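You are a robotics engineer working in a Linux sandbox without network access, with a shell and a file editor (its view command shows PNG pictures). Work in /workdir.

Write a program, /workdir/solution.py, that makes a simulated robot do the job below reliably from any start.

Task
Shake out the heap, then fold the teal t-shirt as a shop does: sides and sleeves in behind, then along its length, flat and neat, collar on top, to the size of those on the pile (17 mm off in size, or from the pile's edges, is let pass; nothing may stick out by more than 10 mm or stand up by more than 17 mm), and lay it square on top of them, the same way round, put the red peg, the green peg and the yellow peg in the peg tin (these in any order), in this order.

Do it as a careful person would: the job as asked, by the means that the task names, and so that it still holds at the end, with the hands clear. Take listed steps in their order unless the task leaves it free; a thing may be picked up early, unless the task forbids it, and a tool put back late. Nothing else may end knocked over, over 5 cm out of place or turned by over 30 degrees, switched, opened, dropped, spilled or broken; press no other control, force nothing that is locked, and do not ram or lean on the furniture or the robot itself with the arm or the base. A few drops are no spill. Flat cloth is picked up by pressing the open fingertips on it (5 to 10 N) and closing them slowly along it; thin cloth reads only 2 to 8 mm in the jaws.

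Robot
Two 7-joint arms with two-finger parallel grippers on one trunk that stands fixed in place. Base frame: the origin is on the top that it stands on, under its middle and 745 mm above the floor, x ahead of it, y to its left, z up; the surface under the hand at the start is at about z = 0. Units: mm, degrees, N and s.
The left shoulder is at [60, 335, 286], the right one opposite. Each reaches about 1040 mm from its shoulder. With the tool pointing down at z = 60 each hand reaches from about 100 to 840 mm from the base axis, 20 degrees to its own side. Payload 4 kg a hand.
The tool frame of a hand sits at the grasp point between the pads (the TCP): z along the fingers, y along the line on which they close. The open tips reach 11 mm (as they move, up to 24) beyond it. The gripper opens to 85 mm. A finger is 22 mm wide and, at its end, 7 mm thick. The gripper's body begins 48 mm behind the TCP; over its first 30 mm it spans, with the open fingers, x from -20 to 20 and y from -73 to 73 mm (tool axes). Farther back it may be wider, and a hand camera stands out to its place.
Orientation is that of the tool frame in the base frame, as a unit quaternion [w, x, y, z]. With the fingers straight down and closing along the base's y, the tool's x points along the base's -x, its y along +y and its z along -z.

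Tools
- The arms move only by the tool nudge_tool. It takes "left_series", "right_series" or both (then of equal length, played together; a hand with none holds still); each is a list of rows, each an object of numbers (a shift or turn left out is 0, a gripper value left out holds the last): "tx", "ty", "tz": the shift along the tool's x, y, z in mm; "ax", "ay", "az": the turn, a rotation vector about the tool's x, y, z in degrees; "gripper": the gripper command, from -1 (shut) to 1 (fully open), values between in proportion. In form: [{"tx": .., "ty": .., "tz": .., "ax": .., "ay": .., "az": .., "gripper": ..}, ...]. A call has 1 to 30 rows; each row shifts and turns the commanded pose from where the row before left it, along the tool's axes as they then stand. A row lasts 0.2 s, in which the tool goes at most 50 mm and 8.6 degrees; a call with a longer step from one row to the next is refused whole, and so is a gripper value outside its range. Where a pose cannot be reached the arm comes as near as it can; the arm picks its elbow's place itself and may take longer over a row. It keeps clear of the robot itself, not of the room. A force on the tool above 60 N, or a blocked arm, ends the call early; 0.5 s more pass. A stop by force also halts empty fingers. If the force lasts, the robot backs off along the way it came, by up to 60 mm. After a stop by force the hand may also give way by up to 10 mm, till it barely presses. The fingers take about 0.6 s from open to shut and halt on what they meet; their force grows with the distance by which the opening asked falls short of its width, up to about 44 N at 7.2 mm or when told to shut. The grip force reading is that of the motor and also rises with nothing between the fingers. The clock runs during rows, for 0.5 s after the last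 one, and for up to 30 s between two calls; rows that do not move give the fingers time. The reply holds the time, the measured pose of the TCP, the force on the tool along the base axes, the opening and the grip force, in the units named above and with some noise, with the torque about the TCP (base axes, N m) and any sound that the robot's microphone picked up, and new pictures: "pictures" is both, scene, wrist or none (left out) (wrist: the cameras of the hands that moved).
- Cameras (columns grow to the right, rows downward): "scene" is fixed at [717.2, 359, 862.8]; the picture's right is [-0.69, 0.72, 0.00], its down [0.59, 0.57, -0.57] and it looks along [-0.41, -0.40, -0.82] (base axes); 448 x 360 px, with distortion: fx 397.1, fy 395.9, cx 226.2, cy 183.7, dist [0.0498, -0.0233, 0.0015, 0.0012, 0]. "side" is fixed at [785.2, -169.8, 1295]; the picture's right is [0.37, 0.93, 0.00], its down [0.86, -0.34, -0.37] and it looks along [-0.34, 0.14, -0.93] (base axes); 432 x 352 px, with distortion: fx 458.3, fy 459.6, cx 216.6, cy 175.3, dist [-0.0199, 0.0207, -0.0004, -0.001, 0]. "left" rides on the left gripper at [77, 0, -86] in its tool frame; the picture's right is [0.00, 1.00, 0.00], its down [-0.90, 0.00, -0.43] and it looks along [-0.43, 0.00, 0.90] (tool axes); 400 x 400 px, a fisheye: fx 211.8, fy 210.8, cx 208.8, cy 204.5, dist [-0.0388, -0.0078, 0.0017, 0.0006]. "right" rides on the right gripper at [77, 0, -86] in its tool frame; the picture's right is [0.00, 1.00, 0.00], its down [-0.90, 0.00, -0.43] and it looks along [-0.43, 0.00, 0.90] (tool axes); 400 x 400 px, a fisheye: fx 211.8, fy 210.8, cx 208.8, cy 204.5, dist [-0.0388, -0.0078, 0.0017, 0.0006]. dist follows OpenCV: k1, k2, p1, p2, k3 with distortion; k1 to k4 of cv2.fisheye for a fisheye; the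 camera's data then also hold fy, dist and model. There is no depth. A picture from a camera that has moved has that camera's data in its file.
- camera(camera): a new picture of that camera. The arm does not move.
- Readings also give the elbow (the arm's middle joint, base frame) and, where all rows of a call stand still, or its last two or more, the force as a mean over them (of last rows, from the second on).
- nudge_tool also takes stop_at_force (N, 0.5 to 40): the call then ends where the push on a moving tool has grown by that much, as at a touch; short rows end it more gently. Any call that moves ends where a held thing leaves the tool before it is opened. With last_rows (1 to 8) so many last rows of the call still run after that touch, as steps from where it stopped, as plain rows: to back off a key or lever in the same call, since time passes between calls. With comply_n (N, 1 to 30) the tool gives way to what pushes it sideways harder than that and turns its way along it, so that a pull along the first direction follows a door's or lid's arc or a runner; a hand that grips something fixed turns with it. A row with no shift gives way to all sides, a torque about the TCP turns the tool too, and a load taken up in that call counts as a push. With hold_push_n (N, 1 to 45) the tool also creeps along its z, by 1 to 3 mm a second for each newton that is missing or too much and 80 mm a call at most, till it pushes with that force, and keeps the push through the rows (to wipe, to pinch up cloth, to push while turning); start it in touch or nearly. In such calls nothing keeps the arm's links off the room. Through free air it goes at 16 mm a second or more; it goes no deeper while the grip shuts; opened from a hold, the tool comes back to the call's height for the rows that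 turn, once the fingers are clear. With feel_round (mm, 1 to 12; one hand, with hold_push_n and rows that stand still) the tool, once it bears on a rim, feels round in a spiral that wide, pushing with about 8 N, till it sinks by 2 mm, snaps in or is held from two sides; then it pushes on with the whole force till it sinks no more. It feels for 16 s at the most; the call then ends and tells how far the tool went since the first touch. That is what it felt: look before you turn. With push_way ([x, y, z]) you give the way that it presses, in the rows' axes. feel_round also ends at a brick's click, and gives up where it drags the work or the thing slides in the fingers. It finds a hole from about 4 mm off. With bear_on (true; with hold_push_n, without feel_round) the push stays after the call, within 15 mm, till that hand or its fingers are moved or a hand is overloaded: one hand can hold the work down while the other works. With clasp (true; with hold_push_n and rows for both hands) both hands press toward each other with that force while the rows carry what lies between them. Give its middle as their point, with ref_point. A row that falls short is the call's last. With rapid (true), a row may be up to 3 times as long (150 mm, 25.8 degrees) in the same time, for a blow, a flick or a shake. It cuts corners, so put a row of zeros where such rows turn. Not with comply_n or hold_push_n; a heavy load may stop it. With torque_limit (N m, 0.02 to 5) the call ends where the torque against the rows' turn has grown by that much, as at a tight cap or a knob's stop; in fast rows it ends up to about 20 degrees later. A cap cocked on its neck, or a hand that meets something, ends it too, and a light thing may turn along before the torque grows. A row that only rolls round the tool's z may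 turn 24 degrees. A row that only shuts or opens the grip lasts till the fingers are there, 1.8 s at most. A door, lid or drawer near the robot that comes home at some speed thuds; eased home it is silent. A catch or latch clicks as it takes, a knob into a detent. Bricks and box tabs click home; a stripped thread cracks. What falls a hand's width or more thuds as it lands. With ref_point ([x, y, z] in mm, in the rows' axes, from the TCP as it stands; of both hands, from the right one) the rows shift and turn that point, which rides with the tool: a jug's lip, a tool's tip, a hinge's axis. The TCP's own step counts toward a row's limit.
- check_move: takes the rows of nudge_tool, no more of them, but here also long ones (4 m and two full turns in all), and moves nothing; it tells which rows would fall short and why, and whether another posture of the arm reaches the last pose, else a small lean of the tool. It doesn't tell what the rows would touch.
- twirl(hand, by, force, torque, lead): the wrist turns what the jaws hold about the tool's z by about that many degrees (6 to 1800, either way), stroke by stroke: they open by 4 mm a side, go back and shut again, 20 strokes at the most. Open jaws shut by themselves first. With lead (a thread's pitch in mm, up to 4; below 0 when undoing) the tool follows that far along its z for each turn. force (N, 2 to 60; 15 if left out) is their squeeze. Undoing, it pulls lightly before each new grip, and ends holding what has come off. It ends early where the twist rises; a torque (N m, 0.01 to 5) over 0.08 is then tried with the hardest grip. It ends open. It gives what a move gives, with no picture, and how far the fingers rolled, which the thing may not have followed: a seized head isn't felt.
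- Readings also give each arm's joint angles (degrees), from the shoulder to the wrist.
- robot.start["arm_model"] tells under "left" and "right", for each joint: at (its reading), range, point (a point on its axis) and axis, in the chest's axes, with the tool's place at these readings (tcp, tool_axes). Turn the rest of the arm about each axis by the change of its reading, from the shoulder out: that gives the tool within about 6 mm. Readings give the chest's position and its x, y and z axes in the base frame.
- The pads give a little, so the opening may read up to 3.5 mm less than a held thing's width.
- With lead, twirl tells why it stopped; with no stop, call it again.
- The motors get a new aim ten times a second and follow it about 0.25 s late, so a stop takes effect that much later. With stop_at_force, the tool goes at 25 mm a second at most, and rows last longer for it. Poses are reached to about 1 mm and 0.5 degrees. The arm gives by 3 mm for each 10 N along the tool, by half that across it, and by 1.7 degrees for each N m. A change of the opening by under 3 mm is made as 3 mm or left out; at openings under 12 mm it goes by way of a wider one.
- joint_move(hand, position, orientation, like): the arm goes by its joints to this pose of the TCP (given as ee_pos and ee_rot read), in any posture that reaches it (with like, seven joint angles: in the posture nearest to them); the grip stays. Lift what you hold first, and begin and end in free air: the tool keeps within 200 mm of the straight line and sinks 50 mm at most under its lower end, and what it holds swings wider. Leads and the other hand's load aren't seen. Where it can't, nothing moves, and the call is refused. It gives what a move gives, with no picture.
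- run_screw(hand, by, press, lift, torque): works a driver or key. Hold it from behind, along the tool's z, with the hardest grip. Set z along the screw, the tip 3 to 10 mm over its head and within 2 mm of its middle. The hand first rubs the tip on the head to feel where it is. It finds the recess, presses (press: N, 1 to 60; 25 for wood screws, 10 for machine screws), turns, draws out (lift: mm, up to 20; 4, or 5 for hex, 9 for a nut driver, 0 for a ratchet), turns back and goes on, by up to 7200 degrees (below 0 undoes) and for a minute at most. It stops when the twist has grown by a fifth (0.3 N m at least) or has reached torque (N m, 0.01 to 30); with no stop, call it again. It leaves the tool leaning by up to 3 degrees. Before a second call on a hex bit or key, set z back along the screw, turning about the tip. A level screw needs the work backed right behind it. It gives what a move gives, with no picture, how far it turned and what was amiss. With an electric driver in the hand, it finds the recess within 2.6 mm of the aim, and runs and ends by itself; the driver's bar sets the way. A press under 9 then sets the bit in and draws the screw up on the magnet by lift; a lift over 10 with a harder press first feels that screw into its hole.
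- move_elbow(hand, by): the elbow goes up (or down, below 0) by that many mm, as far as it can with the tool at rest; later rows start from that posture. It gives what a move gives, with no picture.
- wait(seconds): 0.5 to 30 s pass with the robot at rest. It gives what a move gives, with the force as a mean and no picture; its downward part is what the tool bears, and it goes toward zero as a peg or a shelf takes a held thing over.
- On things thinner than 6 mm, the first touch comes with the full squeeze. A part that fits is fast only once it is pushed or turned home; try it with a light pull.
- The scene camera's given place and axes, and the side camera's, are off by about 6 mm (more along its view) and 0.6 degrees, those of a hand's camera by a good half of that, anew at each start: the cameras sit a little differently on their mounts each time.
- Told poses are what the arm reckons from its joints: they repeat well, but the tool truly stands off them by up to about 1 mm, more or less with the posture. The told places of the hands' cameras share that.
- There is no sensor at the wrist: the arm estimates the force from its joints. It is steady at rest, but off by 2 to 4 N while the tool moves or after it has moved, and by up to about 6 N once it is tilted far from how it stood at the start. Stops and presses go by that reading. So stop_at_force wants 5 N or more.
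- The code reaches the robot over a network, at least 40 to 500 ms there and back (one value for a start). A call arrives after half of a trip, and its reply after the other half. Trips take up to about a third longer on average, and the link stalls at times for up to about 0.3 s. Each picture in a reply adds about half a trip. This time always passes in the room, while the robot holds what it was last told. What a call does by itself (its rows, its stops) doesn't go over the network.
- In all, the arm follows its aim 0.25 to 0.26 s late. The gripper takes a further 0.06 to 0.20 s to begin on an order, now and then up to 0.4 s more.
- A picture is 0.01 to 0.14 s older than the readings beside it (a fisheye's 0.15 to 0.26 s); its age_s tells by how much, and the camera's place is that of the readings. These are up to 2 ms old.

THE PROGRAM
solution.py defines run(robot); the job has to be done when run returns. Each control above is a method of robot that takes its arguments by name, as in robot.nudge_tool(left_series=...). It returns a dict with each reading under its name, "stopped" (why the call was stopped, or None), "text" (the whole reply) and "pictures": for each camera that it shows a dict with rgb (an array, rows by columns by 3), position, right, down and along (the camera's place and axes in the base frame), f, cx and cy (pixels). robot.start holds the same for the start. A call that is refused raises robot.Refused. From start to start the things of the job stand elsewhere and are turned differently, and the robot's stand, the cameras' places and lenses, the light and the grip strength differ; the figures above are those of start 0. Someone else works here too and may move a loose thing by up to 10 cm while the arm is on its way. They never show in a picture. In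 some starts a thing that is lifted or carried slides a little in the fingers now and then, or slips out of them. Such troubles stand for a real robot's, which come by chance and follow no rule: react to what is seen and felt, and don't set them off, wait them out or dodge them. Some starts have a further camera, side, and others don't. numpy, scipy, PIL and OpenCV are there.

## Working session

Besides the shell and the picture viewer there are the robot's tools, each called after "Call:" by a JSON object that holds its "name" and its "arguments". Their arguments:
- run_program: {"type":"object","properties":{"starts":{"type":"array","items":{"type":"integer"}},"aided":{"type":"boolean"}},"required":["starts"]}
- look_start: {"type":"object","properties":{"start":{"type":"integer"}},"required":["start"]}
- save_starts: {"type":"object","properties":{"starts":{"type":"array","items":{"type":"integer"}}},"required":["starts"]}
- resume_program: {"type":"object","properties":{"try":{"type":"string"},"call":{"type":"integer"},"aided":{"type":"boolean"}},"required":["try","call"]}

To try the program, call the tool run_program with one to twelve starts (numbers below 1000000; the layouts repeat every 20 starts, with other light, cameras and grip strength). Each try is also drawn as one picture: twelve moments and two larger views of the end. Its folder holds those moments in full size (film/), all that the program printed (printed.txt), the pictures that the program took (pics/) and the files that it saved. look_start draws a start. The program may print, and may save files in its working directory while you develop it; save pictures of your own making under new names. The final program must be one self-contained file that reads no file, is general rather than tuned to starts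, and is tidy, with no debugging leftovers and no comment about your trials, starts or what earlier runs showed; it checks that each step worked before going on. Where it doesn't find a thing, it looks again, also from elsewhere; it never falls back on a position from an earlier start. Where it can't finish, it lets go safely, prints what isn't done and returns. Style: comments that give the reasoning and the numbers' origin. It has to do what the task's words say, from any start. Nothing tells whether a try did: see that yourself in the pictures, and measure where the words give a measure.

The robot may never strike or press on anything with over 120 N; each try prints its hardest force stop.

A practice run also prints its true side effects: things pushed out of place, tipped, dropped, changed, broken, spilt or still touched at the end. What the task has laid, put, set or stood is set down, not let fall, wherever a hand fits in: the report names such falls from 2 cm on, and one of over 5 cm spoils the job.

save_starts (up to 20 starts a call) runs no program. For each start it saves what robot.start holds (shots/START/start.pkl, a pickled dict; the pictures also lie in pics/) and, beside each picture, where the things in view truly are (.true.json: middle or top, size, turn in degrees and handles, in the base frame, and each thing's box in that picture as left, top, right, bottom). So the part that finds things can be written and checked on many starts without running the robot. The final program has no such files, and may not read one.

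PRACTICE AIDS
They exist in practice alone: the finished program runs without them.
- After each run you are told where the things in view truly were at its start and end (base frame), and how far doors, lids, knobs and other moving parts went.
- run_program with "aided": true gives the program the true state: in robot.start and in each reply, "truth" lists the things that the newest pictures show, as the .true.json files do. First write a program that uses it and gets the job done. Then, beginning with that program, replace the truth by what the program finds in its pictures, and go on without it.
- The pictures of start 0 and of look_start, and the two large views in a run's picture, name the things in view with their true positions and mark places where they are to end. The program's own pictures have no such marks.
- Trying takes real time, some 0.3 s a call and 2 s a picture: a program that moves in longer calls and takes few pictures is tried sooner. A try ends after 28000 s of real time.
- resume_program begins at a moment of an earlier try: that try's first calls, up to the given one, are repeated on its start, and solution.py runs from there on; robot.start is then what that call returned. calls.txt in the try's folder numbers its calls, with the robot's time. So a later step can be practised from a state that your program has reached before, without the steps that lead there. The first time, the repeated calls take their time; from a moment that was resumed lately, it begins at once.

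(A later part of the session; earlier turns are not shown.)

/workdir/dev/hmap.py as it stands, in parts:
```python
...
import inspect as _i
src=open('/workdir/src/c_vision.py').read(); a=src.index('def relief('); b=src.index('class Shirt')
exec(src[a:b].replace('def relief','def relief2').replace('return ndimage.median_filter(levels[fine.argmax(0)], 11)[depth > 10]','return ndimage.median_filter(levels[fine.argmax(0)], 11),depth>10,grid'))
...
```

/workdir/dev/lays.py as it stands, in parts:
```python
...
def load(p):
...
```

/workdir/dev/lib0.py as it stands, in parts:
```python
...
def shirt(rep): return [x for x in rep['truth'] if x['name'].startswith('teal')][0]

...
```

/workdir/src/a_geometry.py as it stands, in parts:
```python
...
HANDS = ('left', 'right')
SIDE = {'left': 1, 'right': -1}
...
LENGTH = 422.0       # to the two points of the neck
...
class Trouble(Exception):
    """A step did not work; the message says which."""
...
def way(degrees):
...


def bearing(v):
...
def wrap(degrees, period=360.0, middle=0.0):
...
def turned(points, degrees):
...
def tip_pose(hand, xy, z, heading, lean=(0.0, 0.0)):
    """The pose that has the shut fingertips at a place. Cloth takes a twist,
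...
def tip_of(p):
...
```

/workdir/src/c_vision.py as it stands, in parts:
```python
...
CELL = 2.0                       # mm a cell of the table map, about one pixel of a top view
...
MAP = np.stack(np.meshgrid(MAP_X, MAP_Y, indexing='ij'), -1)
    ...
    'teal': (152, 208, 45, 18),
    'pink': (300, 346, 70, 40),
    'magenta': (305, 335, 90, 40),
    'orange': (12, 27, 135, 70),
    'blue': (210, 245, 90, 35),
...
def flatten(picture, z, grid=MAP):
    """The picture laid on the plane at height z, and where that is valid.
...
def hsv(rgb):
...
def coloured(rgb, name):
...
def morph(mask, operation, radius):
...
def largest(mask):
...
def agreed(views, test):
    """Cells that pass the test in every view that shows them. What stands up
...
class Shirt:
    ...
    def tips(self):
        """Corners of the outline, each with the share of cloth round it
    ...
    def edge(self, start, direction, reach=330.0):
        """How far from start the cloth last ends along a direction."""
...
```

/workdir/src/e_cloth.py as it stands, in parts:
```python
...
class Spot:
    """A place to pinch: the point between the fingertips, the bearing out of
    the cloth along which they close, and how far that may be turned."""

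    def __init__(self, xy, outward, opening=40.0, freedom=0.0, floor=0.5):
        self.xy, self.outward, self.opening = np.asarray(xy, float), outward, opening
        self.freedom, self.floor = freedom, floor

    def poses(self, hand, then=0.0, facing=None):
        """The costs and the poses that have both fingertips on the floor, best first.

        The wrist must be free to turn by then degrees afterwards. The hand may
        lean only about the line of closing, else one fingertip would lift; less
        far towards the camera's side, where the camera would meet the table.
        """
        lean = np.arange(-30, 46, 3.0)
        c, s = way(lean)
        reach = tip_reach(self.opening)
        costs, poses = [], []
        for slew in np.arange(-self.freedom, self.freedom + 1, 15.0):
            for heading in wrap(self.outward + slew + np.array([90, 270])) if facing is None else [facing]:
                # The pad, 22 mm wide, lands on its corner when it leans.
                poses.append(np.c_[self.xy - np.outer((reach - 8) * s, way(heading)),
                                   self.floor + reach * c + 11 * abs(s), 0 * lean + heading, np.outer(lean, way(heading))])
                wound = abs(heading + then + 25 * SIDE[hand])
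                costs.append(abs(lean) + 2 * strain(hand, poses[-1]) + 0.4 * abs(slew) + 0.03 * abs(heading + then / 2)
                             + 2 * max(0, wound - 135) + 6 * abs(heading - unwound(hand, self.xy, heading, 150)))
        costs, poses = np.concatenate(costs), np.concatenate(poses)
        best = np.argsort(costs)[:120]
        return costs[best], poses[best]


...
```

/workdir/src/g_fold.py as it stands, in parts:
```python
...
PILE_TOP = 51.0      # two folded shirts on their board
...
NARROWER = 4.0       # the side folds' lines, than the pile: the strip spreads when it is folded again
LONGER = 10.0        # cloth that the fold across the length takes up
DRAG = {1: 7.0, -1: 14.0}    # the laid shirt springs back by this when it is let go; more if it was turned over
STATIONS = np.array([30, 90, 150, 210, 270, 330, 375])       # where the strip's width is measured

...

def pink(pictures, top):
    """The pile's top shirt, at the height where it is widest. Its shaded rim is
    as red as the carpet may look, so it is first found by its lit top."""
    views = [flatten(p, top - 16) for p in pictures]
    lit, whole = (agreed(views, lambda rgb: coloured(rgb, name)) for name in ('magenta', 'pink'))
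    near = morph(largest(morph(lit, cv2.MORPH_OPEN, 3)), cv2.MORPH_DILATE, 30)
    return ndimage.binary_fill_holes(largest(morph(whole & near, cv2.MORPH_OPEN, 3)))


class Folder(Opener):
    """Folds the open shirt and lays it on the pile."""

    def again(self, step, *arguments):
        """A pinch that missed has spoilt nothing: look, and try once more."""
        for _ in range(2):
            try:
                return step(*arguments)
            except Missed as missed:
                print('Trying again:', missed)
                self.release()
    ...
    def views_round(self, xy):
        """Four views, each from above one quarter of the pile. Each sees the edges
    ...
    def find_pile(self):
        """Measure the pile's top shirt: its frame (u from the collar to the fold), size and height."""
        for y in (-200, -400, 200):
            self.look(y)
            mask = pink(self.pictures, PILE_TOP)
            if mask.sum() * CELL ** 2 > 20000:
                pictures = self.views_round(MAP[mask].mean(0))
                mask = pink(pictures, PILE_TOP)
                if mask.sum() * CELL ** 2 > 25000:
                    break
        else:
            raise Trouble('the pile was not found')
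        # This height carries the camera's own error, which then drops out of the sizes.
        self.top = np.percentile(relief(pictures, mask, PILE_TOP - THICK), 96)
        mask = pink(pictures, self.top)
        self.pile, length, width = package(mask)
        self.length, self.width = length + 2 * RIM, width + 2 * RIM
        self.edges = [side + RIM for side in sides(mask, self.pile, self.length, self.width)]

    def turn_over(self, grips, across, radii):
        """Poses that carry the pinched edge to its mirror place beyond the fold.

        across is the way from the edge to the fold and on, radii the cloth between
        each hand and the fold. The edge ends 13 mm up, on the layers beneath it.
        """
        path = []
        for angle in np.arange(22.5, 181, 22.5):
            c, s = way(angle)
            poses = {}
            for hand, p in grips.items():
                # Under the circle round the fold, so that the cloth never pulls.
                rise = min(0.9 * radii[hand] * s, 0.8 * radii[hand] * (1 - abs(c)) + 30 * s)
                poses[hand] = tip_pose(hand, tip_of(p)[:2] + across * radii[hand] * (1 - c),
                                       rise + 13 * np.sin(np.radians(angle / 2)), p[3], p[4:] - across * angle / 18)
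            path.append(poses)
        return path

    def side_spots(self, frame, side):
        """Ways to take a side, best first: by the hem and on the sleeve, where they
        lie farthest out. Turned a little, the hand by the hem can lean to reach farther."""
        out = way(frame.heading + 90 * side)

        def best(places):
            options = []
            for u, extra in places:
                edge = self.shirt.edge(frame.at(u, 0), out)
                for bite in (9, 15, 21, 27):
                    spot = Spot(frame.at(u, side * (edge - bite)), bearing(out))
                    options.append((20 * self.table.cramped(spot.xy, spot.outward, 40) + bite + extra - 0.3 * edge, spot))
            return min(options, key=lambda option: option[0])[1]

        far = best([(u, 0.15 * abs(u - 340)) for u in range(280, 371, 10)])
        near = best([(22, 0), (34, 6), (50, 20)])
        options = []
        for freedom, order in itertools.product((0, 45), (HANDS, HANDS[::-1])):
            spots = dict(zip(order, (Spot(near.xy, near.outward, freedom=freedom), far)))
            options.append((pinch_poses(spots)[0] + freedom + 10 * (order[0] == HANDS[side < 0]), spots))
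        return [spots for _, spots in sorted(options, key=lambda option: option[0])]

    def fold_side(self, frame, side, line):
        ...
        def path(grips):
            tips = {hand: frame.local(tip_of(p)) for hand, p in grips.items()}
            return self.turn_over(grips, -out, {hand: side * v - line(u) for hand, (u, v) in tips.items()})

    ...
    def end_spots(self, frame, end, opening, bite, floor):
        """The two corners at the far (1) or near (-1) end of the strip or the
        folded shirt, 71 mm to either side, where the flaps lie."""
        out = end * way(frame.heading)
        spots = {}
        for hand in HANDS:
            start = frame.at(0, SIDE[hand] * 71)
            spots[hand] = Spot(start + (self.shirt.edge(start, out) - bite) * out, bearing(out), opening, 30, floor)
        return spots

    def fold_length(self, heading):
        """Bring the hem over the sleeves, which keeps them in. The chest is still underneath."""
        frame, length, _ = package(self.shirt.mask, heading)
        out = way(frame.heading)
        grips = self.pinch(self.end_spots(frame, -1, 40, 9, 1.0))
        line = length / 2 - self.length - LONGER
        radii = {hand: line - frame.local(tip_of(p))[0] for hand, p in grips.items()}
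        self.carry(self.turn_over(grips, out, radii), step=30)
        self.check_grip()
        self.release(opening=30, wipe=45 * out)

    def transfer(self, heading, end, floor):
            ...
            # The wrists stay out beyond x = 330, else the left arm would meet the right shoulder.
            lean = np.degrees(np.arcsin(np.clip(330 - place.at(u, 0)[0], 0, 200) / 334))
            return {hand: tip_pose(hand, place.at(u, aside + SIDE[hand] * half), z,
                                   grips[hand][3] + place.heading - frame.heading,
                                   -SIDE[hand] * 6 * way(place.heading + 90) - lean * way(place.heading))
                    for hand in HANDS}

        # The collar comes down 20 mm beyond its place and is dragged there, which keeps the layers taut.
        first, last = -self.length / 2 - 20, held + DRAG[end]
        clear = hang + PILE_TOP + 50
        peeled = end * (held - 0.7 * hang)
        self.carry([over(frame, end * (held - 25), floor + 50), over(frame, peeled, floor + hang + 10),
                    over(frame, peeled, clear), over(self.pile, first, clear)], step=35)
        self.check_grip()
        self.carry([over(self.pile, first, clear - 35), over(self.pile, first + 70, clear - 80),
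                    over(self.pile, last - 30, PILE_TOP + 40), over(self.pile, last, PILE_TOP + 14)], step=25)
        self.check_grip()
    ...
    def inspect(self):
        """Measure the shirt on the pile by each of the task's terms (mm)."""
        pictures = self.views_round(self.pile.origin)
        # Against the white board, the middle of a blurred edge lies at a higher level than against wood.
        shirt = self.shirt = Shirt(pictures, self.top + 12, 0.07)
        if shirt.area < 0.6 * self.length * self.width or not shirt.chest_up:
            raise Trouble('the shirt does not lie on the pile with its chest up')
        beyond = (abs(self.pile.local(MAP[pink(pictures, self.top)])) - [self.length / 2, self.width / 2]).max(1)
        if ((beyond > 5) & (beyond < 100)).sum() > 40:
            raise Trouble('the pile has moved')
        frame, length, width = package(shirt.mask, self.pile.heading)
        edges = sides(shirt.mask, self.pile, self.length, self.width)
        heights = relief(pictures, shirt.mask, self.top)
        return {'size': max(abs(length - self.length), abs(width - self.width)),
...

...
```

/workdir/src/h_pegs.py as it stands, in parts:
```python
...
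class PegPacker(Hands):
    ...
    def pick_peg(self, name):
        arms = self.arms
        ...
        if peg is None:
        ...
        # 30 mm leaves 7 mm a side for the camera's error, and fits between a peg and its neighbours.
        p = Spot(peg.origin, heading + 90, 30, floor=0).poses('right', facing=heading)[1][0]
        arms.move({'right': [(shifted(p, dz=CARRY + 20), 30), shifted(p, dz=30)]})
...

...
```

```bash
cd /workdir; python3 - <<'E'
import re
def sub(f,a,b,n=1):
    s=open(f).read(); assert s.count(a)>=1,(f,a); open(f,'w').write(s.replace(a,b) if n==0 else s.replace(a,b,n))
e='src/e_cloth.py'; g='src/g_fold.py'; c='src/c_vision.py'; h='src/h_pegs.py'
sub(c,"    'magenta': (305, 335, 90, 40),\n","")
sub(c,"'pink': (300, 346, 70, 40)","'pink': (300, 347, 70, 40)")
sub(e,'''    """A place to pinch: the point between the fingertips, the bearing out of
    the cloth along which they close, and how far that may be turned."""

    def __init__(self, xy, outward, opening=40.0, freedom=0.0, floor=0.5):
        self.xy, self.outward, self.opening = np.asarray(xy, float), outward, opening
        self.freedom, self.floor = freedom, floor

    def poses(self, hand, then=0.0, facing=None):''','''    """A place to pinch: the point between the fingertips, the bearing out of the cloth along
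    which they close, how far that may be turned and, if it matters, the camera's side."""

    def __init__(self, xy, outward, opening=40.0, freedom=0.0, floor=0.5, camera=None):
        self.xy, self.outward, self.opening = np.asarray(xy, float), outward, opening
        self.freedom, self.floor = freedom, floor
        self.headings = wrap(outward + np.array([90, 270])) if camera is None else np.array([camera])

    def poses(self, hand, then=0.0):''')
sub(e,"for heading in wrap(self.outward + slew + np.array([90, 270])) if facing is None else [facing]:","for heading in self.headings + slew:")
sub(h,"Spot(peg.origin, heading + 90, 30, floor=0).poses('right', facing=heading)[1][0]","Spot(peg.origin, heading + 90, 30, floor=0, camera=heading).poses('right')[1][0]")
sub(g,'''        folded shirt, 71 mm to either side, where the flaps lie."""''','''        folded shirt, 71 mm to either side, where the flaps lie. The cameras face apart."""''')
sub(g,'''            spots[hand] = Spot(start + (self.shirt.edge(start, out) - bite) * out, bearing(out), opening, 30, floor)''',
'''            spots[hand] = Spot(start + (self.shirt.edge(start, out) - bite) * out, bearing(out), opening, 30, floor,
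                               camera=frame.heading + 90 * SIDE[hand])''')
s=open(g).read(); a=s.index('def pink('); b=s.index('class Folder')
s=s[:a]+'''def pink(pictures, top):
    """Cells of the colour of the pile's top shirt, at the height where that is widest."""
    cells = agreed([flatten(p, top - 16) for p in pictures], lambda rgb: coloured(rgb, 'pink'))
    return morph(cells, cv2.MORPH_OPEN, 3)


def top_shirt(pictures, top):
    """The pile's outline, or None. The red carpet can look pink too; the pile is
    the bluest patch that has about a folded shirt's 420 cm2, or half of that in view."""
    labels, count = ndimage.label(ndimage.binary_fill_holes(pink(pictures, top)))
    hues = [np.where(valid, hsv(rgb)[0], np.nan) for rgb, valid in (flatten(p, top - 16) for p in pictures)]
    patches = [labels == label for label in range(1, count + 1)]
    found = [(np.nanmedian([hue[patch] for hue in hues]), patch) for patch in patches
             if 20000 < patch.sum() * CELL ** 2 < 60000]
    hue, patch = min(found, key=lambda option: option[0], default=(360, None))
    return patch if hue < 339 else None


'''+s[b:]
a=s.index('            mask = pink(self.pictures, PILE_TOP)'); b=s.index('        else:\n            raise Trouble(\'the pile was not found')
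s=s[:a]+'''            mask = top_shirt(self.pictures, PILE_TOP)
            if mask is not None:
                pictures = self.views_round(MAP[mask].mean(0))
                mask = top_shirt(pictures, PILE_TOP)
            if mask is not None:
                break
'''+s[b:]
s=s.replace("        mask = pink(pictures, self.top)\n        self.pile,","        mask = ndimage.binary_fill_holes(largest(pink(pictures, self.top) & morph(mask, cv2.MORPH_DILATE, 12)))\n        self.pile,")
s=s.replace("((beyond > 5) & (beyond < 100)).sum() > 40","((beyond > 5) & (beyond < 40)).sum() > 40")
s=s.replace('''LONGER = 10.0        # cloth that the fold across the length takes up
DRAG = {1: 7.0, -1: 14.0}    # the laid shirt springs back by this when it is let go; more if it was turned over
''','''LONGER = 0.0        # cloth that the fold across the length takes up
DRAG = 7.0           # the laid shirt springs back by this when it is let go
LAYER = 3.2          # the height of one layer of cloth in a fold
ARC = 0.85
SLEEVE_LAYERS = 6
HEM_LAYERS = 8
''').replace('DRAG[end]','DRAG')
a=s.index('    def turn_over('); b=s.index('    def side_spots')
s=s[:a]+'''    def turn_over(self, grips, across, radii, layers):
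        """Poses that carry the pinched edge to its mirror place beyond the fold.

        across is the way from the edge to the fold and on, radii the cloth between
        each hand and the fold, layers how many will then lie under its fingertips.
        """
        path = []
        for angle in np.arange(22.5, 181, 22.5):
            c, s = way(angle)
            poses = {}
            for hand, p in grips.items():
                # Under the circle round the fold, so that the cloth never pulls; but near it
                # on the way down, for a slack belly would sweep up what lies there.
                rise = ARC * radii[hand] * s
                if angle < 90:
                    rise = min(rise, 0.8 * radii[hand] * (1 - c) + 30 * s)
                poses[hand] = tip_pose(hand, tip_of(p)[:2] + across * radii[hand] * (1 - c),
                                       rise + LAYER * layers[hand] * angle / 180, p[3], p[4:] - across * angle / 18)
            path.append(poses)
        return path

'''+s[b:]
s=s.replace('''            return self.turn_over(grips, -out, {hand: side * v - line(u) for hand, (u, v) in tips.items()})''',
'''            # The second sleeve comes down on the first.
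            return self.turn_over(grips, -out, {hand: side * v - line(u) for hand, (u, v) in tips.items()},
                                  {hand: SLEEVE_LAYERS if side > 0 and u > LENGTH / 2 else 4 for hand, (u, v) in tips.items()})''')
s=s.replace("self.turn_over(grips, out, radii), step=30","self.turn_over(grips, out, radii, dict.fromkeys(HANDS, HEM_LAYERS)), step=30")
open(g,'w').write(s)
E
cat > /tmp/pk.py <<'E'
import sys
sys.path[:0]=['/workdir/dev']
from lays import *
import warnings; warnings.simplefilter('error')
bad=0;n=0
for f in load('/workdir/runs/01[012]*/snap*_side.pkl,/workdir/runs/01[012]*/snap*_pink.pkl'):
    d=pickle.load(open(f,'rb')); k=d['truth'].get('folded pink t-shirt')
    m=top_shirt(d['pictures'],PILE_TOP); n+=1
    if m is None: print(f[14:],'none',d.get('yc'),k and k['centre']); continue
    e=np.linalg.norm(MAP[m].mean(0)-k['centre'][:2]) if k else -1
    hs=[np.median(hsv(r)[0][m&v]) for r,v in (flatten(p,35) for p in d['pictures']) if (m&v).any()]
    if e>15 or max(hs)>333: print(f[14:],round(e),m.sum()*4,np.round(hs))
print(n)
E
python3 /tmp/pk.py
```

```text
010_start20/snap_004_pink.pkl 4 36632 [328. 333. 329. 326.]
010_start20/snap_013_pink.pkl 4 36532 [326. 333. 329. 326.]
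010_start37/snap_023_pink.pkl 3 37128 [330. 333. 332. 329.]
010_start39/snap_004_pink.pkl 5 36228 [332. 333. 329. 329.]
010_start39/snap_013_pink.pkl 5 36272 [332. 333. 329. 329.]
129Exception ignored in: <_io.FileIO name='/workdir/runs/010_start20/snap_003_side.pkl' mode='rb' closefd=True>
Traceback (most recent call last):
  File "/tmp/pk.py", line 7, in <module>
    d=pickle.load(open(f,'rb')); k=d['truth'].get('folded pink t-shirt')
ResourceWarning: unclosed file <_io.BufferedReader name='/workdir/runs/010_start20/snap_003_side.pkl'>
Exception ignored in: <_io.FileIO name='/workdir/runs/010_start20/snap_004_pink.pkl' mode='rb' closefd=True>
Traceback (most recent call last):
  File "/tmp/pk.py", line 7, in <module>
    d=pickle.load(open(f,'rb')); k=d['truth'].get('folded pink t-shirt')
ResourceWarning: unclosed file <_io.BufferedReader name='/workdir/runs/010_start20/snap_004_pink.pkl'>
Exception ignored in: <_io.FileIO name='/workdir/runs/010_start20/snap_012_side.pkl' mode='rb' closefd=True>
Traceback (most recent call last):
  File "/tmp/pk.py", line 7, in <module>
    d=pickle.load(open(f,'rb')); k=d['truth'].get('folded pink t-shirt')
ResourceWarning: unclosed file <_io.BufferedReader name='/workdir/runs/010_start20/snap_012_side.pkl'>
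Exception ignored in: <_io.FileIO name='/workdir/runs/010_start20/snap_013_pink.pkl' mode='rb' closefd=True>
Traceback (most recent call last):
  File "/tmp/pk.py", line 7, in <module>
    d=pickle.load(open(f,'rb')); k=d['truth'].get('folded pink t-shirt')
ResourceWarning: unclosed file <_io.BufferedReader name='/workdir/runs/010_start20/snap_013_pink.pkl'>
Exception ignored in: <_io.FileIO name='/workdir/runs/010_start27/snap_003_side.pkl' mode='rb' closefd=True>
Traceback (most recent call last):
  File "/tmp/pk.py", line 7, in <module>
    d=pickle.load(open(f,'rb')); k=d['truth'].get('folded pink t-shirt')
ResourceWarning: unclosed file <_io.BufferedReader name='/workdir/runs/010_start27/snap_003_side.pkl'>
Exception ignored in: <_io.FileIO name='/workdir/runs/010_start27/snap_004_pink.pkl' mode='rb' closefd=True>
Traceback (most recent call last):
  File "/tmp/pk.py", line 7, in <module>
    d=pickle.load(open(f,'rb')); k=d['truth'].get('folded pink t-shirt')
ResourceWarning: unclosed file <_io.BufferedReader name='/workdir/runs/010_start27/snap_004_pink.pkl'>
Exception ignored in: <_io.FileIO name='/workdir/runs/010_start27/snap_012_side.pkl' mode='rb' closefd=True>
Traceback (most recent call last):
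  File "/tmp/pk.py", line 7, in <module>
    d=pickle.load(open(f,'rb')); k=d['truth'].get('folded pink t-shirt')
ResourceWarning: unclosed file <_io.BufferedReader name='/workdir/runs/010_start27/snap_012_side.pkl'>
Exception ignored in: <_io.FileIO name='/workdir/runs/010_start27/snap_013_pink.pkl' mode='rb' closefd=True>
Traceback (most recent call last):
  File "/tmp/pk.py", line 7, in <module>
    d=pickle.load(open(f,'rb')); k=d['truth'].get('folded pink t-shirt')
ResourceWarning: unclosed file <_io.BufferedReader name='/workdir/runs/010_start27/snap_013_pink.pkl'>
Exception ignored in: <_io.FileIO name='/workdir/runs/010_start27/snap_019_side.pkl' mode='rb' closefd=True>
Traceback (most recent call last):
  File "/tmp/pk.py", line 7, in <module>
    d=pickle.load(open(f,'rb')); k=d['truth'].get('folded pink t-shirt')
ResourceWarning: unclosed file <_io.BufferedReader name='/workdir/runs/010_start27/snap_019_side.pkl'>
Exception ignored in: <_io.FileIO name='/workdir/runs/010_start27/snap_020_pink.pkl' mode='rb' closefd=True>
Traceback (most recent call last):
  File "/tmp/pk.py", line 7, in <module>
    d=pickle.load(open(f,'rb')); k=d['truth'].get('folded pink t-shirt')
ResourceWarning: unclosed file <_io.BufferedReader name='/workdir/runs/010_start27/snap_020_pink.pkl'>
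Exception ignored in: <_io.FileIO name='/workdir/runs/010_start28/snap_003_side.pkl' mode='rb' closefd=True>
Traceback (most recent call last):
  File "/tmp/pk.py", line 7, in <module>
    d=pickle.load(open(f,'rb')); k=d['truth'].get('folded pink t-shirt')
ResourceWarning: unclosed file <_io.BufferedReader name='/workdir/runs/010_start28/snap_003_side.pkl'>
Exception ignored in: <_io.FileIO name='/workdir/runs/010_start28/snap_004_pink.pkl' mode='rb' closefd=True>
Traceback (most recent call last):
  File "/tmp/pk.py", line 7, in <module>
    d=pickle.load(open(f,'rb')); k=d['truth'].get('folded pink t-shirt')
ResourceWarning: unclosed file <_io.BufferedReader name='/workdir/runs/010_start28/snap_004_pink.pkl'>
Exception ignored in: <_io.FileIO name='/workdir/runs/010_start28/snap_011_side.pkl' mode='rb' closefd=True>
Traceback (most recent call last):
  File "/tmp/pk.py", line 7, in <module>
    d=pickle.load(open(f,'rb')); k=d['truth'].get('folded pink t-shirt')
ResourceWarning: unclosed file <_io.BufferedReader name='/workdir/runs/010_start28/snap_011_side.pkl'>
Exception ignored in: <_io.FileIO name='/workdir/runs/010_start28/snap_012_pink.pkl' mode='rb' closefd=True>
Traceback (most recent call last):
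  File "/tmp/pk.py", line 7, in <module>
    d=pickle.load(open(f,'rb')); k=d['truth'].get('folded pink t-shirt')
ResourceWarning: unclosed file <_io.BufferedReader name='/workdir/runs/010_start28/snap_012_pink.pkl'>
Exception ignored in: <_io.FileIO name='/workdir/runs/010_start30/snap_003_side.pkl' mode='rb' closefd=True>
Traceback (most recent call last):
  File "/tmp/pk.py", line 7, in <module>
    d=pickle.load(open(f,'rb')); k=d['truth'].get('folded pink t-shirt')
ResourceWarning: unclosed file <_io.BufferedReader name='/workdir/runs/010_start30/snap_003_side.pkl'>
Exception ignored in: <_io.FileIO name='/workdir/runs/010_start30/snap_004_pink.pkl' mode='rb' closefd=True>
Traceback (most recent call last):
  File "/tmp/pk.py", line 7, in <module>
    d=pickle.load(open(f,'rb')); k=d['truth'].get('folded pink t-shirt')
ResourceWarning: unclosed file <_io.BufferedReader name='/workdir/runs/010_start30/snap_004_pink.pkl'>
Exception ignored in: <_io.FileIO name='/workdir/runs/010_start30/snap_011_side.pkl' mode='rb' closefd=True>
Traceback (most recent call last):
  File "/tmp/pk.py", line 7, in <module>
    d=pickle.load(open(f,'rb')); k=d['truth'].get('folded pink t-shirt')
ResourceWarning: unclosed file <_io.BufferedReader name='/workdir/runs/010_start30/snap_011_side.pkl'>
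Exception ignored in: <_io.FileIO name='/workdir/runs/010_start30/snap_023_side.pkl' mode='rb' closefd=True>
Traceback (most recent call last):
  File "/tmp/pk.py", line 7, in <module>
    d=pickle.load(open(f,'rb')); k=d['truth'].get('folded pink t-shirt')
ResourceWarning: unclosed file <_io.BufferedReader name='/workdir/runs/010_start30/snap_023_side.pkl'>
Exception ignored in: <_io.FileIO name='/workdir/runs/010_start30/snap_024_pink.pkl' mode='rb' closefd=True>
Traceback (most recent call last):
  File "/tmp/pk.py", line 7, in <module>
    d=pickle.load(open(f,'rb')); k=d['truth'].get('folded pink t-shirt')
ResourceWarning: unclosed file <_io.BufferedReader name='/workdir/runs/010_start30/snap_024_pink.pkl'>
Exception ignored in: <_io.FileIO name='/workdir/runs/010_start31/snap_003_side.pkl' mode='rb' closefd=True>
Traceback (most recent call last):
  File "/tmp/pk.py", line 7, in <module>
    d=pickle.load(open(f,'rb')); k=d['truth'].get('folded pink t-shirt')
ResourceWarning: unclosed file <_io.BufferedReader name='/workdir/runs/010_start31/snap_003_side.pkl'>
Exception ignored in: <_io.FileIO name='/workdir/runs/010_start31/snap_004_pink.pkl' mode='rb' closefd=True>
Traceback (most recent call last):
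  File "/tmp/pk.py", line 7, in <module>
    d=pickle.load(open(f,'rb')); k=d['truth'].get('folded pink t-shirt')
ResourceWarning: unclosed file <_io.BufferedReader name='/workdir/runs/010_start31/snap_004_pink.pkl'>
Exception ignored in: <_io.FileIO name='/workdir/runs/010_start31/snap_011_side.pkl' mode='rb' closefd=True>
Traceback (most recent call last):
  File "/tmp/pk.py", line 7, in <module>
    d=pickle.load(open(f,'rb')); k=d['truth'].get('folded pink t-shirt')
ResourceWarning: unclosed file <_io.BufferedReader name='/workdir/runs/010_start31/snap_011_side.pkl'>
Exception ignored in: <_io.FileIO name='/workdir/runs/010_start31/snap_012_pink.pkl' mode='rb' closefd=True>
Traceback (most recent call last):
  File "/tmp/pk.py", line 7, in <module>
    d=pickle.load(open(f,'rb')); k=d['truth'].get('folded pink t-shirt')
ResourceWarning: unclosed file <_io.BufferedReader name='/workdir/runs/010_start31/snap_012_pink.pkl'>
Exception ignored in: <_io.FileIO name='/workdir/runs/010_start32/snap_003_side.pkl' mode='rb' closefd=True>
Traceback (most recent call last):
  File "/tmp/pk.py", line 7, in <module>
    d=pickle.load(open(f,'rb')); k=d['truth'].get('folded pink t-shirt')
ResourceWarning: unclosed file <_io.BufferedReader name='/workdir/runs/010_start32/snap_003_side.pkl'>
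Exception ignored in: <_io.FileIO name='/workdir/runs/010_start32/snap_004_pink.pkl' mode='rb' closefd=True>
Traceback (most recent call last):
  File "/tmp/pk.py", line 7, in <module>
    d=pickle.load(open(f,'rb')); k=d['truth'].get('folded pink t-shirt')
ResourceWarning: unclosed file <_io.BufferedReader name='/workdir/runs/010_start32/snap_004_pink.pkl'>
Exception ignored in: <_io.FileIO name='/workdir/runs/010_start32/snap_012_side.pkl' mode='rb' closefd=True>
Traceback (most recent call last):
  File "/tmp/pk.py", line 7, in <module>
    d=pickle.load(open(f,'rb')); k=d['truth'].get('folded pink t-shirt')
ResourceWarning: unclosed file <_io.BufferedReader name='/workdir/runs/010_start32/snap_012_side.pkl'>
Exception ignored in: <_io.FileIO name='/workdir/runs/010_start32/snap_013_pink.pkl' mode='rb' closefd=True>
Traceback (most recent call last):
  File "/tmp/pk.py", line 7, in <module>
    d=pickle.load(open(f,'rb')); k=d['truth'].get('folded pink t-shirt')
ResourceWarning: unclosed file <_io.BufferedReader name='/workdir/runs/010_start32/snap_013_pink.pkl'>
Exception ignored in: <_io.FileIO name='/workdir/runs/010_start32/snap_022_side.pkl' mode='rb' closefd=True>
Traceback (most recent call last):
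  File "/tmp/pk.py", line 7, in <module>
    d=pickle.load(open(f,'rb')); k=d['truth'].get('folded pink t-shirt')
ResourceWarning: unclosed file <_io.BufferedReader name='/workdir/runs/010_start32/snap_022_side.pkl'>
Exception ignored in: <_io.FileIO name='/workdir/runs/010_start32/snap_023_pink.pkl' mode='rb' closefd=True>
Traceback (most recent call last):
  File "/tmp/pk.py", line 7, in <module>
    d=pickle.load(open(f,'rb')); k=d['truth'].get('folded pink t-shirt')
ResourceWarning: unclosed file <_io.BufferedReader name='/workdir/runs/010_start32/snap_023_pink.pkl'>
Exception ignored in: <_io.FileIO name='/workdir/runs/010_start32/snap_028_side.pkl' mode='rb' closefd=True>
Traceback (most recent call last):
  File "/tmp/pk.py", line 7, in <module>
    d=pickle.load(open(f,'rb')); k=d['truth'].get('folded pink t-shirt')
ResourceWarning: unclosed file <_io.BufferedReader name='/workdir/runs/010_start32/snap_028_side.pkl'>
Exception ignored in: <_io.FileIO name='/workdir/runs/010_start32/snap_029_pink.pkl' mode='rb' closefd=True>
Traceback (most recent call last):
  File "/tmp/pk.py", line 7, in <module>
    d=pickle.load(open(f,'rb')); k=d['truth'].get('folded pink t-shirt')
ResourceWarning: unclosed file <_io.BufferedReader name='/workdir/runs/010_start32/snap_029_pink.pkl'>
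Exception ignored in: <_io.FileIO name='/workdir/runs/010_start33/snap_003_side.pkl' mode='rb' closefd=True>
Traceback (most recent call last):
  File "/tmp/pk.py", line 7, in <module>
    d=pickle.load(open(f,'rb')); k=d['truth'].get('folded pink t-shirt')
ResourceWarning: unclosed file <_io.BufferedReader name='/workdir/runs/010_start33/snap_003_side.pkl'>
Exception ignored in: <_io.FileIO name='/workdir/runs/010_start33/snap_004_pink.pkl' mode='rb' closefd=True>
Traceback (most recent call last):
  File "/tmp/pk.py", line 7, in <module>
    d=pickle.load(open(f,'rb')); k=d['truth'].get('folded pink t-shirt')
ResourceWarning: unclosed file <_io.BufferedReader name='/workdir/runs/010_start33/snap_004_pink.pkl'>
Exception ignored in: <_io.FileIO name='/workdir/runs/010_start33/snap_012_side.pkl' mode='rb' closefd=True>
Traceback (most recent call last):
  File "/tmp/pk.py", line 7, in <module>
    d=pickle.load(open(f,'rb')); k=d['truth'].get('folded pink t-shirt')
ResourceWarning: unclosed file <_io.BufferedReader name='/workdir/runs/010_start33/snap_012_side.pkl'>
Exception ignored in: <_io.FileIO name='/workdir/runs/010_start33/snap_013_pink.pkl' mode='rb' closefd=True>
Traceback (most recent call last):
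  File "/tmp/pk.py", line 7, in <module>
    d=pickle.load(open(f,'rb')); k=d['truth'].get('folded pink t-shirt')
ResourceWarning: unclosed file <_io.BufferedReader name='/workdir/runs/010_start33/snap_013_pink.pkl'>
Exception ignored in: <_io.FileIO name='/workdir/runs/010_start33/snap_019_side.pkl' mode='rb' closefd=True>
Traceback (most recent call last):
  File "/tmp/pk.py", line 7, in <module>
    d=pickle.load(open(f,'rb')); k=d['truth'].get('folded pink t-shirt')
ResourceWarning: unclosed file <_io.BufferedReader name='/workdir/runs/010_start33/snap_019_side.pkl'>
Exception ignored in: <_io.FileIO name='/workdir/runs/010_start33/snap_020_pink.pkl' mode='rb' closefd=True>
Traceback (most recent call last):
  File "/tmp/pk.py", line 7, in <module>
    d=pickle.load(open(f,'rb')); k=d['truth'].get('folded pink t-shirt')
ResourceWarning: unclosed file <_io.BufferedReader name='/workdir/runs/010_start33/snap_020_pink.pkl'>
Exception ignored in: <_io.FileIO name='/workdir/runs/010_start35/snap_003_side.pkl' mode='rb' closefd=True>
Traceback (most recent call last):
  File "/tmp/pk.py", line 7, in <module>
    d=pickle.load(open(f,'rb')); k=d['truth'].get('folded pink t-shirt')
ResourceWarning: unclosed file <_io.BufferedReader name='/workdir/runs/010_start35/snap_003_side.pkl'>
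Exception ignored in: <_io.FileIO name='/workdir/runs/010_start35/snap_004_pink.pkl' mode='rb' closefd=True>
Traceback (most recent call last):
  File "/tmp/pk.py", line 7, in <module>
    d=pickle.load(open(f,'rb')); k=d['truth'].get('folded pink t-shirt')
ResourceWarning: unclosed file <_io.BufferedReader name='/workdir/runs/010_start35/snap_004_pink.pkl'>
Exception ignored in: <_io.FileIO name='/workdir/runs/010_start35/snap_013_side.pkl' mode='rb' closefd=True>
Traceback (most recent call last):
  File "/tmp/pk.py", line 7, in <module>
    d=pickle.load(open(f,'rb')); k=d['truth'].get('folded pink t-shirt')
ResourceWarning: unclosed file <_io.BufferedReader name='/workdir/runs/010_start35/snap_013_side.pkl'>
Exception ignored in: <_io.FileIO name='/workdir/runs/010_start35/snap_014_pink.pkl' mode='rb' closefd=True>
Traceback (most recent call last):
  File "/tmp/pk.py", line 7, in <module>
    d=pickle.load(open(f,'rb')); k=d['truth'].get('folded pink t-shirt')
ResourceWarning: unclosed file <_io.BufferedReader name='/workdir/runs/010_start35/snap_014_pink.pkl'>
Exception ignored in: <_io.FileIO name='/workdir/runs/010_start36/snap_003_side.pkl' mode='rb' closefd=True>
< truncated lines 207-441 >
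...ed in: <_io.FileIO name='/workdir/runs/012_start62/snap_010_side.pkl' mode='rb' closefd=True>
Traceback (most recent call last):
  File "/tmp/pk.py", line 7, in <module>
    d=pickle.load(open(f,'rb')); k=d['truth'].get('folded pink t-shirt')
ResourceWarning: unclosed file <_io.BufferedReader name='/workdir/runs/012_start62/snap_010_side.pkl'>
Exception ignored in: <_io.FileIO name='/workdir/runs/012_start62/snap_011_pink.pkl' mode='rb' closefd=True>
Traceback (most recent call last):
  File "/tmp/pk.py", line 7, in <module>
    d=pickle.load(open(f,'rb')); k=d['truth'].get('folded pink t-shirt')
ResourceWarning: unclosed file <_io.BufferedReader name='/workdir/runs/012_start62/snap_011_pink.pkl'>
Exception ignored in: <_io.FileIO name='/workdir/runs/012_start63/snap_003_side.pkl' mode='rb' closefd=True>
Traceback (most recent call last):
  File "/tmp/pk.py", line 7, in <module>
    d=pickle.load(open(f,'rb')); k=d['truth'].get('folded pink t-shirt')
ResourceWarning: unclosed file <_io.BufferedReader name='/workdir/runs/012_start63/snap_003_side.pkl'>
Exception ignored in: <_io.FileIO name='/workdir/runs/012_start63/snap_004_pink.pkl' mode='rb' closefd=True>
Traceback (most recent call last):
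  File "/tmp/pk.py", line 7, in <module>
    d=pickle.load(open(f,'rb')); k=d['truth'].get('folded pink t-shirt')
ResourceWarning: unclosed file <_io.BufferedReader name='/workdir/runs/012_start63/snap_004_pink.pkl'>
Exception ignored in: <_io.FileIO name='/workdir/runs/012_start63/snap_012_side.pkl' mode='rb' closefd=True>
Traceback (most recent call last):
  File "/tmp/pk.py", line 7, in <module>
    d=pickle.load(open(f,'rb')); k=d['truth'].get('folded pink t-shirt')
ResourceWarning: unclosed file <_io.BufferedReader name='/workdir/runs/012_start63/snap_012_side.pkl'>
Exception ignored in: <_io.FileIO name='/workdir/runs/012_start63/snap_013_pink.pkl' mode='rb' closefd=True>
Traceback (most recent call last):
  File "/tmp/pk.py", line 7, in <module>
    d=pickle.load(open(f,'rb')); k=d['truth'].get('folded pink t-shirt')
ResourceWarning: unclosed file <_io.BufferedReader name='/workdir/runs/012_start63/snap_013_pink.pkl'>
Exception ignored in: <_io.FileIO name='/workdir/runs/012_start64/snap_003_side.pkl' mode='rb' closefd=True>
Traceback (most recent call last):
  File "/tmp/pk.py", line 7, in <module>
    d=pickle.load(open(f,'rb')); k=d['truth'].get('folded pink t-shirt')
ResourceWarning: unclosed file <_io.BufferedReader name='/workdir/runs/012_start64/snap_003_side.pkl'>
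Exception ignored in: <_io.FileIO name='/workdir/runs/012_start64/snap_004_pink.pkl' mode='rb' closefd=True>
Traceback (most recent call last):
  File "/tmp/pk.py", line 7, in <module>
    d=pickle.load(open(f,'rb')); k=d['truth'].get('folded pink t-shirt')
ResourceWarning: unclosed file <_io.BufferedReader name='/workdir/runs/012_start64/snap_004_pink.pkl'>
Exception ignored in: <_io.FileIO name='/workdir/runs/012_start64/snap_012_side.pkl' mode='rb' closefd=True>
Traceback (most recent call last):
  File "/tmp/pk.py", line 7, in <module>
    d=pickle.load(open(f,'rb')); k=d['truth'].get('folded pink t-shirt')
ResourceWarning: unclosed file <_io.BufferedReader name='/workdir/runs/012_start64/snap_012_side.pkl'>
Exception ignored in: <_io.FileIO name='/workdir/runs/012_start64/snap_013_pink.pkl' mode='rb' closefd=True>
Traceback (most recent call last):
  File "/tmp/pk.py", line 7, in <module>
    d=pickle.load(open(f,'rb')); k=d['truth'].get('folded pink t-shirt')
ResourceWarning: unclosed file <_io.BufferedReader name='/workdir/runs/012_start64/snap_013_pink.pkl'>
Exception ignored in: <_io.FileIO name='/workdir/runs/012_start66/snap_003_side.pkl' mode='rb' closefd=True>
Traceback (most recent call last):
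  File "/tmp/pk.py", line 7, in <module>
    d=pickle.load(open(f,'rb')); k=d['truth'].get('folded pink t-shirt')
ResourceWarning: unclosed file <_io.BufferedReader name='/workdir/runs/012_start66/snap_003_side.pkl'>
Exception ignored in: <_io.FileIO name='/workdir/runs/012_start66/snap_004_pink.pkl' mode='rb' closefd=True>
Traceback (most recent call last):
  File "/tmp/pk.py", line 7, in <module>
    d=pickle.load(open(f,'rb')); k=d['truth'].get('folded pink t-shirt')
ResourceWarning: unclosed file <_io.BufferedReader name='/workdir/runs/012_start66/snap_004_pink.pkl'>
Exception ignored in: <_io.FileIO name='/workdir/runs/012_start66/snap_015_side.pkl' mode='rb' closefd=True>
Traceback (most recent call last):
  File "/tmp/pk.py", line 7, in <module>
    d=pickle.load(open(f,'rb')); k=d['truth'].get('folded pink t-shirt')
ResourceWarning: unclosed file <_io.BufferedReader name='/workdir/runs/012_start66/snap_015_side.pkl'>
Exception ignored in: <_io.FileIO name='/workdir/runs/012_start66/snap_016_pink.pkl' mode='rb' closefd=True>
Traceback (most recent call last):
  File "/tmp/pk.py", line 7, in <module>
    d=pickle.load(open(f,'rb')); k=d['truth'].get('folded pink t-shirt')
ResourceWarning: unclosed file <_io.BufferedReader name='/workdir/runs/012_start66/snap_016_pink.pkl'>
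Exception ignored in: <_io.FileIO name='/workdir/runs/012_start67/snap_003_side.pkl' mode='rb' closefd=True>
Traceback (most recent call last):
  File "/tmp/pk.py", line 7, in <module>
    d=pickle.load(open(f,'rb')); k=d['truth'].get('folded pink t-shirt')
ResourceWarning: unclosed file <_io.BufferedReader name='/workdir/runs/012_start67/snap_003_side.pkl'>
Exception ignored in: <_io.FileIO name='/workdir/runs/012_start67/snap_004_pink.pkl' mode='rb' closefd=True>
Traceback (most recent call last):
  File "/tmp/pk.py", line 7, in <module>
    d=pickle.load(open(f,'rb')); k=d['truth'].get('folded pink t-shirt')
ResourceWarning: unclosed file <_io.BufferedReader name='/workdir/runs/012_start67/snap_004_pink.pkl'>
Exception ignored in: <_io.FileIO name='/workdir/runs/012_start67/snap_014_side.pkl' mode='rb' closefd=True>
Traceback (most recent call last):
  File "/tmp/pk.py", line 7, in <module>
    d=pickle.load(open(f,'rb')); k=d['truth'].get('folded pink t-shirt')
ResourceWarning: unclosed file <_io.BufferedReader name='/workdir/runs/012_start67/snap_014_side.pkl'>
Exception ignored in: <_io.FileIO name='/workdir/runs/012_start67/snap_015_pink.pkl' mode='rb' closefd=True>
Traceback (most recent call last):
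  File "/tmp/pk.py", line 7, in <module>
    d=pickle.load(open(f,'rb')); k=d['truth'].get('folded pink t-shirt')
ResourceWarning: unclosed file <_io.BufferedReader name='/workdir/runs/012_start67/snap_015_pink.pkl'>
Exception ignored in: <_io.FileIO name='/workdir/runs/012_start69/snap_003_side.pkl' mode='rb' closefd=True>
Traceback (most recent call last):
  File "/tmp/pk.py", line 7, in <module>
    d=pickle.load(open(f,'rb')); k=d['truth'].get('folded pink t-shirt')
ResourceWarning: unclosed file <_io.BufferedReader name='/workdir/runs/012_start69/snap_003_side.pkl'>
Exception ignored in: <_io.FileIO name='/workdir/runs/012_start69/snap_004_pink.pkl' mode='rb' closefd=True>
Traceback (most recent call last):
  File "/tmp/pk.py", line 7, in <module>
    d=pickle.load(open(f,'rb')); k=d['truth'].get('folded pink t-shirt')
ResourceWarning: unclosed file <_io.BufferedReader name='/workdir/runs/012_start69/snap_004_pink.pkl'>
Exception ignored in: <_io.FileIO name='/workdir/runs/012_start69/snap_011_side.pkl' mode='rb' closefd=True>
Traceback (most recent call last):
  File "/tmp/pk.py", line 7, in <module>
    d=pickle.load(open(f,'rb')); k=d['truth'].get('folded pink t-shirt')
ResourceWarning: unclosed file <_io.BufferedReader name='/workdir/runs/012_start69/snap_011_side.pkl'>
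Exception ignored in: <_io.FileIO name='/workdir/runs/012_start69/snap_012_pink.pkl' mode='rb' closefd=True>
Traceback (most recent call last):
  File "/tmp/pk.py", line 7, in <module>
    d=pickle.load(open(f,'rb')); k=d['truth'].get('folded pink t-shirt')
ResourceWarning: unclosed file <_io.BufferedReader name='/workdir/runs/012_start69/snap_012_pink.pkl'>
Exception ignored in: <_io.FileIO name='/workdir/runs/012_start70/snap_003_side.pkl' mode='rb' closefd=True>
Traceback (most recent call last):
  File "/tmp/pk.py", line 7, in <module>
    d=pickle.load(open(f,'rb')); k=d['truth'].get('folded pink t-shirt')
ResourceWarning: unclosed file <_io.BufferedReader name='/workdir/runs/012_start70/snap_003_side.pkl'>
Exception ignored in: <_io.FileIO name='/workdir/runs/012_start70/snap_004_pink.pkl' mode='rb' closefd=True>
Traceback (most recent call last):
  File "/tmp/pk.py", line 7, in <module>
    d=pickle.load(open(f,'rb')); k=d['truth'].get('folded pink t-shirt')
ResourceWarning: unclosed file <_io.BufferedReader name='/workdir/runs/012_start70/snap_004_pink.pkl'>
Exception ignored in: <_io.FileIO name='/workdir/runs/012_start70/snap_013_side.pkl' mode='rb' closefd=True>
Traceback (most recent call last):
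  File "/tmp/pk.py", line 7, in <module>
    d=pickle.load(open(f,'rb')); k=d['truth'].get('folded pink t-shirt')
ResourceWarning: unclosed file <_io.BufferedReader name='/workdir/runs/012_start70/snap_013_side.pkl'>
Exception ignored in: <_io.FileIO name='/workdir/runs/012_start70/snap_014_pink.pkl' mode='rb' closefd=True>
Traceback (most recent call last):
  File "/tmp/pk.py", line 7, in <module>
    d=pickle.load(open(f,'rb')); k=d['truth'].get('folded pink t-shirt')
ResourceWarning: unclosed file <_io.BufferedReader name='/workdir/runs/012_start70/snap_014_pink.pkl'>
Exception ignored in: <_io.FileIO name='/workdir/runs/012_start72/snap_003_side.pkl' mode='rb' closefd=True>
Traceback (most recent call last):
  File "/tmp/pk.py", line 7, in <module>
    d=pickle.load(open(f,'rb')); k=d['truth'].get('folded pink t-shirt')
ResourceWarning: unclosed file <_io.BufferedReader name='/workdir/runs/012_start72/snap_003_side.pkl'>
Exception ignored in: <_io.FileIO name='/workdir/runs/012_start72/snap_004_pink.pkl' mode='rb' closefd=True>
Traceback (most recent call last):
  File "/tmp/pk.py", line 7, in <module>
    d=pickle.load(open(f,'rb')); k=d['truth'].get('folded pink t-shirt')
ResourceWarning: unclosed file <_io.BufferedReader name='/workdir/runs/012_start72/snap_004_pink.pkl'>
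Exception ignored in: <_io.FileIO name='/workdir/runs/012_start72/snap_013_side.pkl' mode='rb' closefd=True>
Traceback (most recent call last):
  File "/tmp/pk.py", line 7, in <module>
    d=pickle.load(open(f,'rb')); k=d['truth'].get('folded pink t-shirt')
ResourceWarning: unclosed file <_io.BufferedReader name='/workdir/runs/012_start72/snap_013_side.pkl'>
Exception ignored in: <_io.FileIO name='/workdir/runs/012_start72/snap_014_pink.pkl' mode='rb' closefd=True>
Traceback (most recent call last):
  File "/tmp/pk.py", line 7, in <module>
    d=pickle.load(open(f,'rb')); k=d['truth'].get('folded pink t-shirt')
ResourceWarning: unclosed file <_io.BufferedReader name='/workdir/runs/012_start72/snap_014_pink.pkl'>
Exception ignored in: <_io.FileIO name='/workdir/runs/012_start76/snap_003_side.pkl' mode='rb' closefd=True>
Traceback (most recent call last):
  File "/tmp/pk.py", line 7, in <module>
    d=pickle.load(open(f,'rb')); k=d['truth'].get('folded pink t-shirt')
ResourceWarning: unclosed file <_io.BufferedReader name='/workdir/runs/012_start76/snap_003_side.pkl'>
Exception ignored in: <_io.FileIO name='/workdir/runs/012_start76/snap_004_pink.pkl' mode='rb' closefd=True>
Traceback (most recent call last):
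  File "/tmp/pk.py", line 7, in <module>
    d=pickle.load(open(f,'rb')); k=d['truth'].get('folded pink t-shirt')
ResourceWarning: unclosed file <_io.BufferedReader name='/workdir/runs/012_start76/snap_004_pink.pkl'>
Exception ignored in: <_io.FileIO name='/workdir/runs/012_start76/snap_013_side.pkl' mode='rb' closefd=True>
Traceback (most recent call last):
  File "/tmp/pk.py", line 7, in <module>
    d=pickle.load(open(f,'rb')); k=d['truth'].get('folded pink t-shirt')
ResourceWarning: unclosed file <_io.BufferedReader name='/workdir/runs/012_start76/snap_013_side.pkl'>
Exception ignored in: <_io.FileIO name='/workdir/runs/012_start76/snap_014_pink.pkl' mode='rb' closefd=True>
Traceback (most recent call last):
  File "/tmp/pk.py", line 7, in <module>
    d=pickle.load(open(f,'rb')); k=d['truth'].get('folded pink t-shirt')
ResourceWarning: unclosed file <_io.BufferedReader name='/workdir/runs/012_start76/snap_014_pink.pkl'>
Exception ignored in: <_io.FileIO name='/workdir/runs/012_start77/snap_003_side.pkl' mode='rb' closefd=True>
Traceback (most recent call last):
  File "/tmp/pk.py", line 7, in <module>
    d=pickle.load(open(f,'rb')); k=d['truth'].get('folded pink t-shirt')
ResourceWarning: unclosed file <_io.BufferedReader name='/workdir/runs/012_start77/snap_003_side.pkl'>
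Exception ignored in: <_io.FileIO name='/workdir/runs/012_start77/snap_004_pink.pkl' mode='rb' closefd=True>
Traceback (most recent call last):
  File "/tmp/pk.py", line 7, in <module>
    d=pickle.load(open(f,'rb')); k=d['truth'].get('folded pink t-shirt')
ResourceWarning: unclosed file <_io.BufferedReader name='/workdir/runs/012_start77/snap_004_pink.pkl'>
Exception ignored in: <_io.FileIO name='/workdir/runs/012_start77/snap_018_side.pkl' mode='rb' closefd=True>
Traceback (most recent call last):
  File "/tmp/pk.py", line 7, in <module>
    d=pickle.load(open(f,'rb')); k=d['truth'].get('folded pink t-shirt')
ResourceWarning: unclosed file <_io.BufferedReader name='/workdir/runs/012_start77/snap_018_side.pkl'>
Exception ignored in: <_io.FileIO name='/workdir/runs/012_start77/snap_019_pink.pkl' mode='rb' closefd=True>
Traceback (most recent call last):
  File "/tmp/pk.py", line 7, in <module>
    d=pickle.load(open(f,'rb')); k=d['truth'].get('folded pink t-shirt')
ResourceWarning: unclosed file <_io.BufferedReader name='/workdir/runs/012_start77/snap_019_pink.pkl'>
Exception ignored in: <_io.FileIO name='/workdir/runs/012_start78/snap_003_side.pkl' mode='rb' closefd=True>
Traceback (most recent call last):
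  File "/tmp/pk.py", line 7, in <module>
    d=pickle.load(open(f,'rb')); k=d['truth'].get('folded pink t-shirt')
ResourceWarning: unclosed file <_io.BufferedReader name='/workdir/runs/012_start78/snap_003_side.pkl'>
Exception ignored in: <_io.FileIO name='/workdir/runs/012_start78/snap_004_side.pkl' mode='rb' closefd=True>
Traceback (most recent call last):
  File "/tmp/pk.py", line 7, in <module>
    d=pickle.load(open(f,'rb')); k=d['truth'].get('folded pink t-shirt')
ResourceWarning: unclosed file <_io.BufferedReader name='/workdir/runs/012_start78/snap_004_side.pkl'>
Exception ignored in: <_io.FileIO name='/workdir/runs/012_start78/snap_005_side.pkl' mode='rb' closefd=True>
Traceback (most recent call last):
  File "/tmp/pk.py", line 7, in <module>
    d=pickle.load(open(f,'rb')); k=d['truth'].get('folded pink t-shirt')
ResourceWarning: unclosed file <_io.BufferedReader name='/workdir/runs/012_start78/snap_005_side.pkl'>
```

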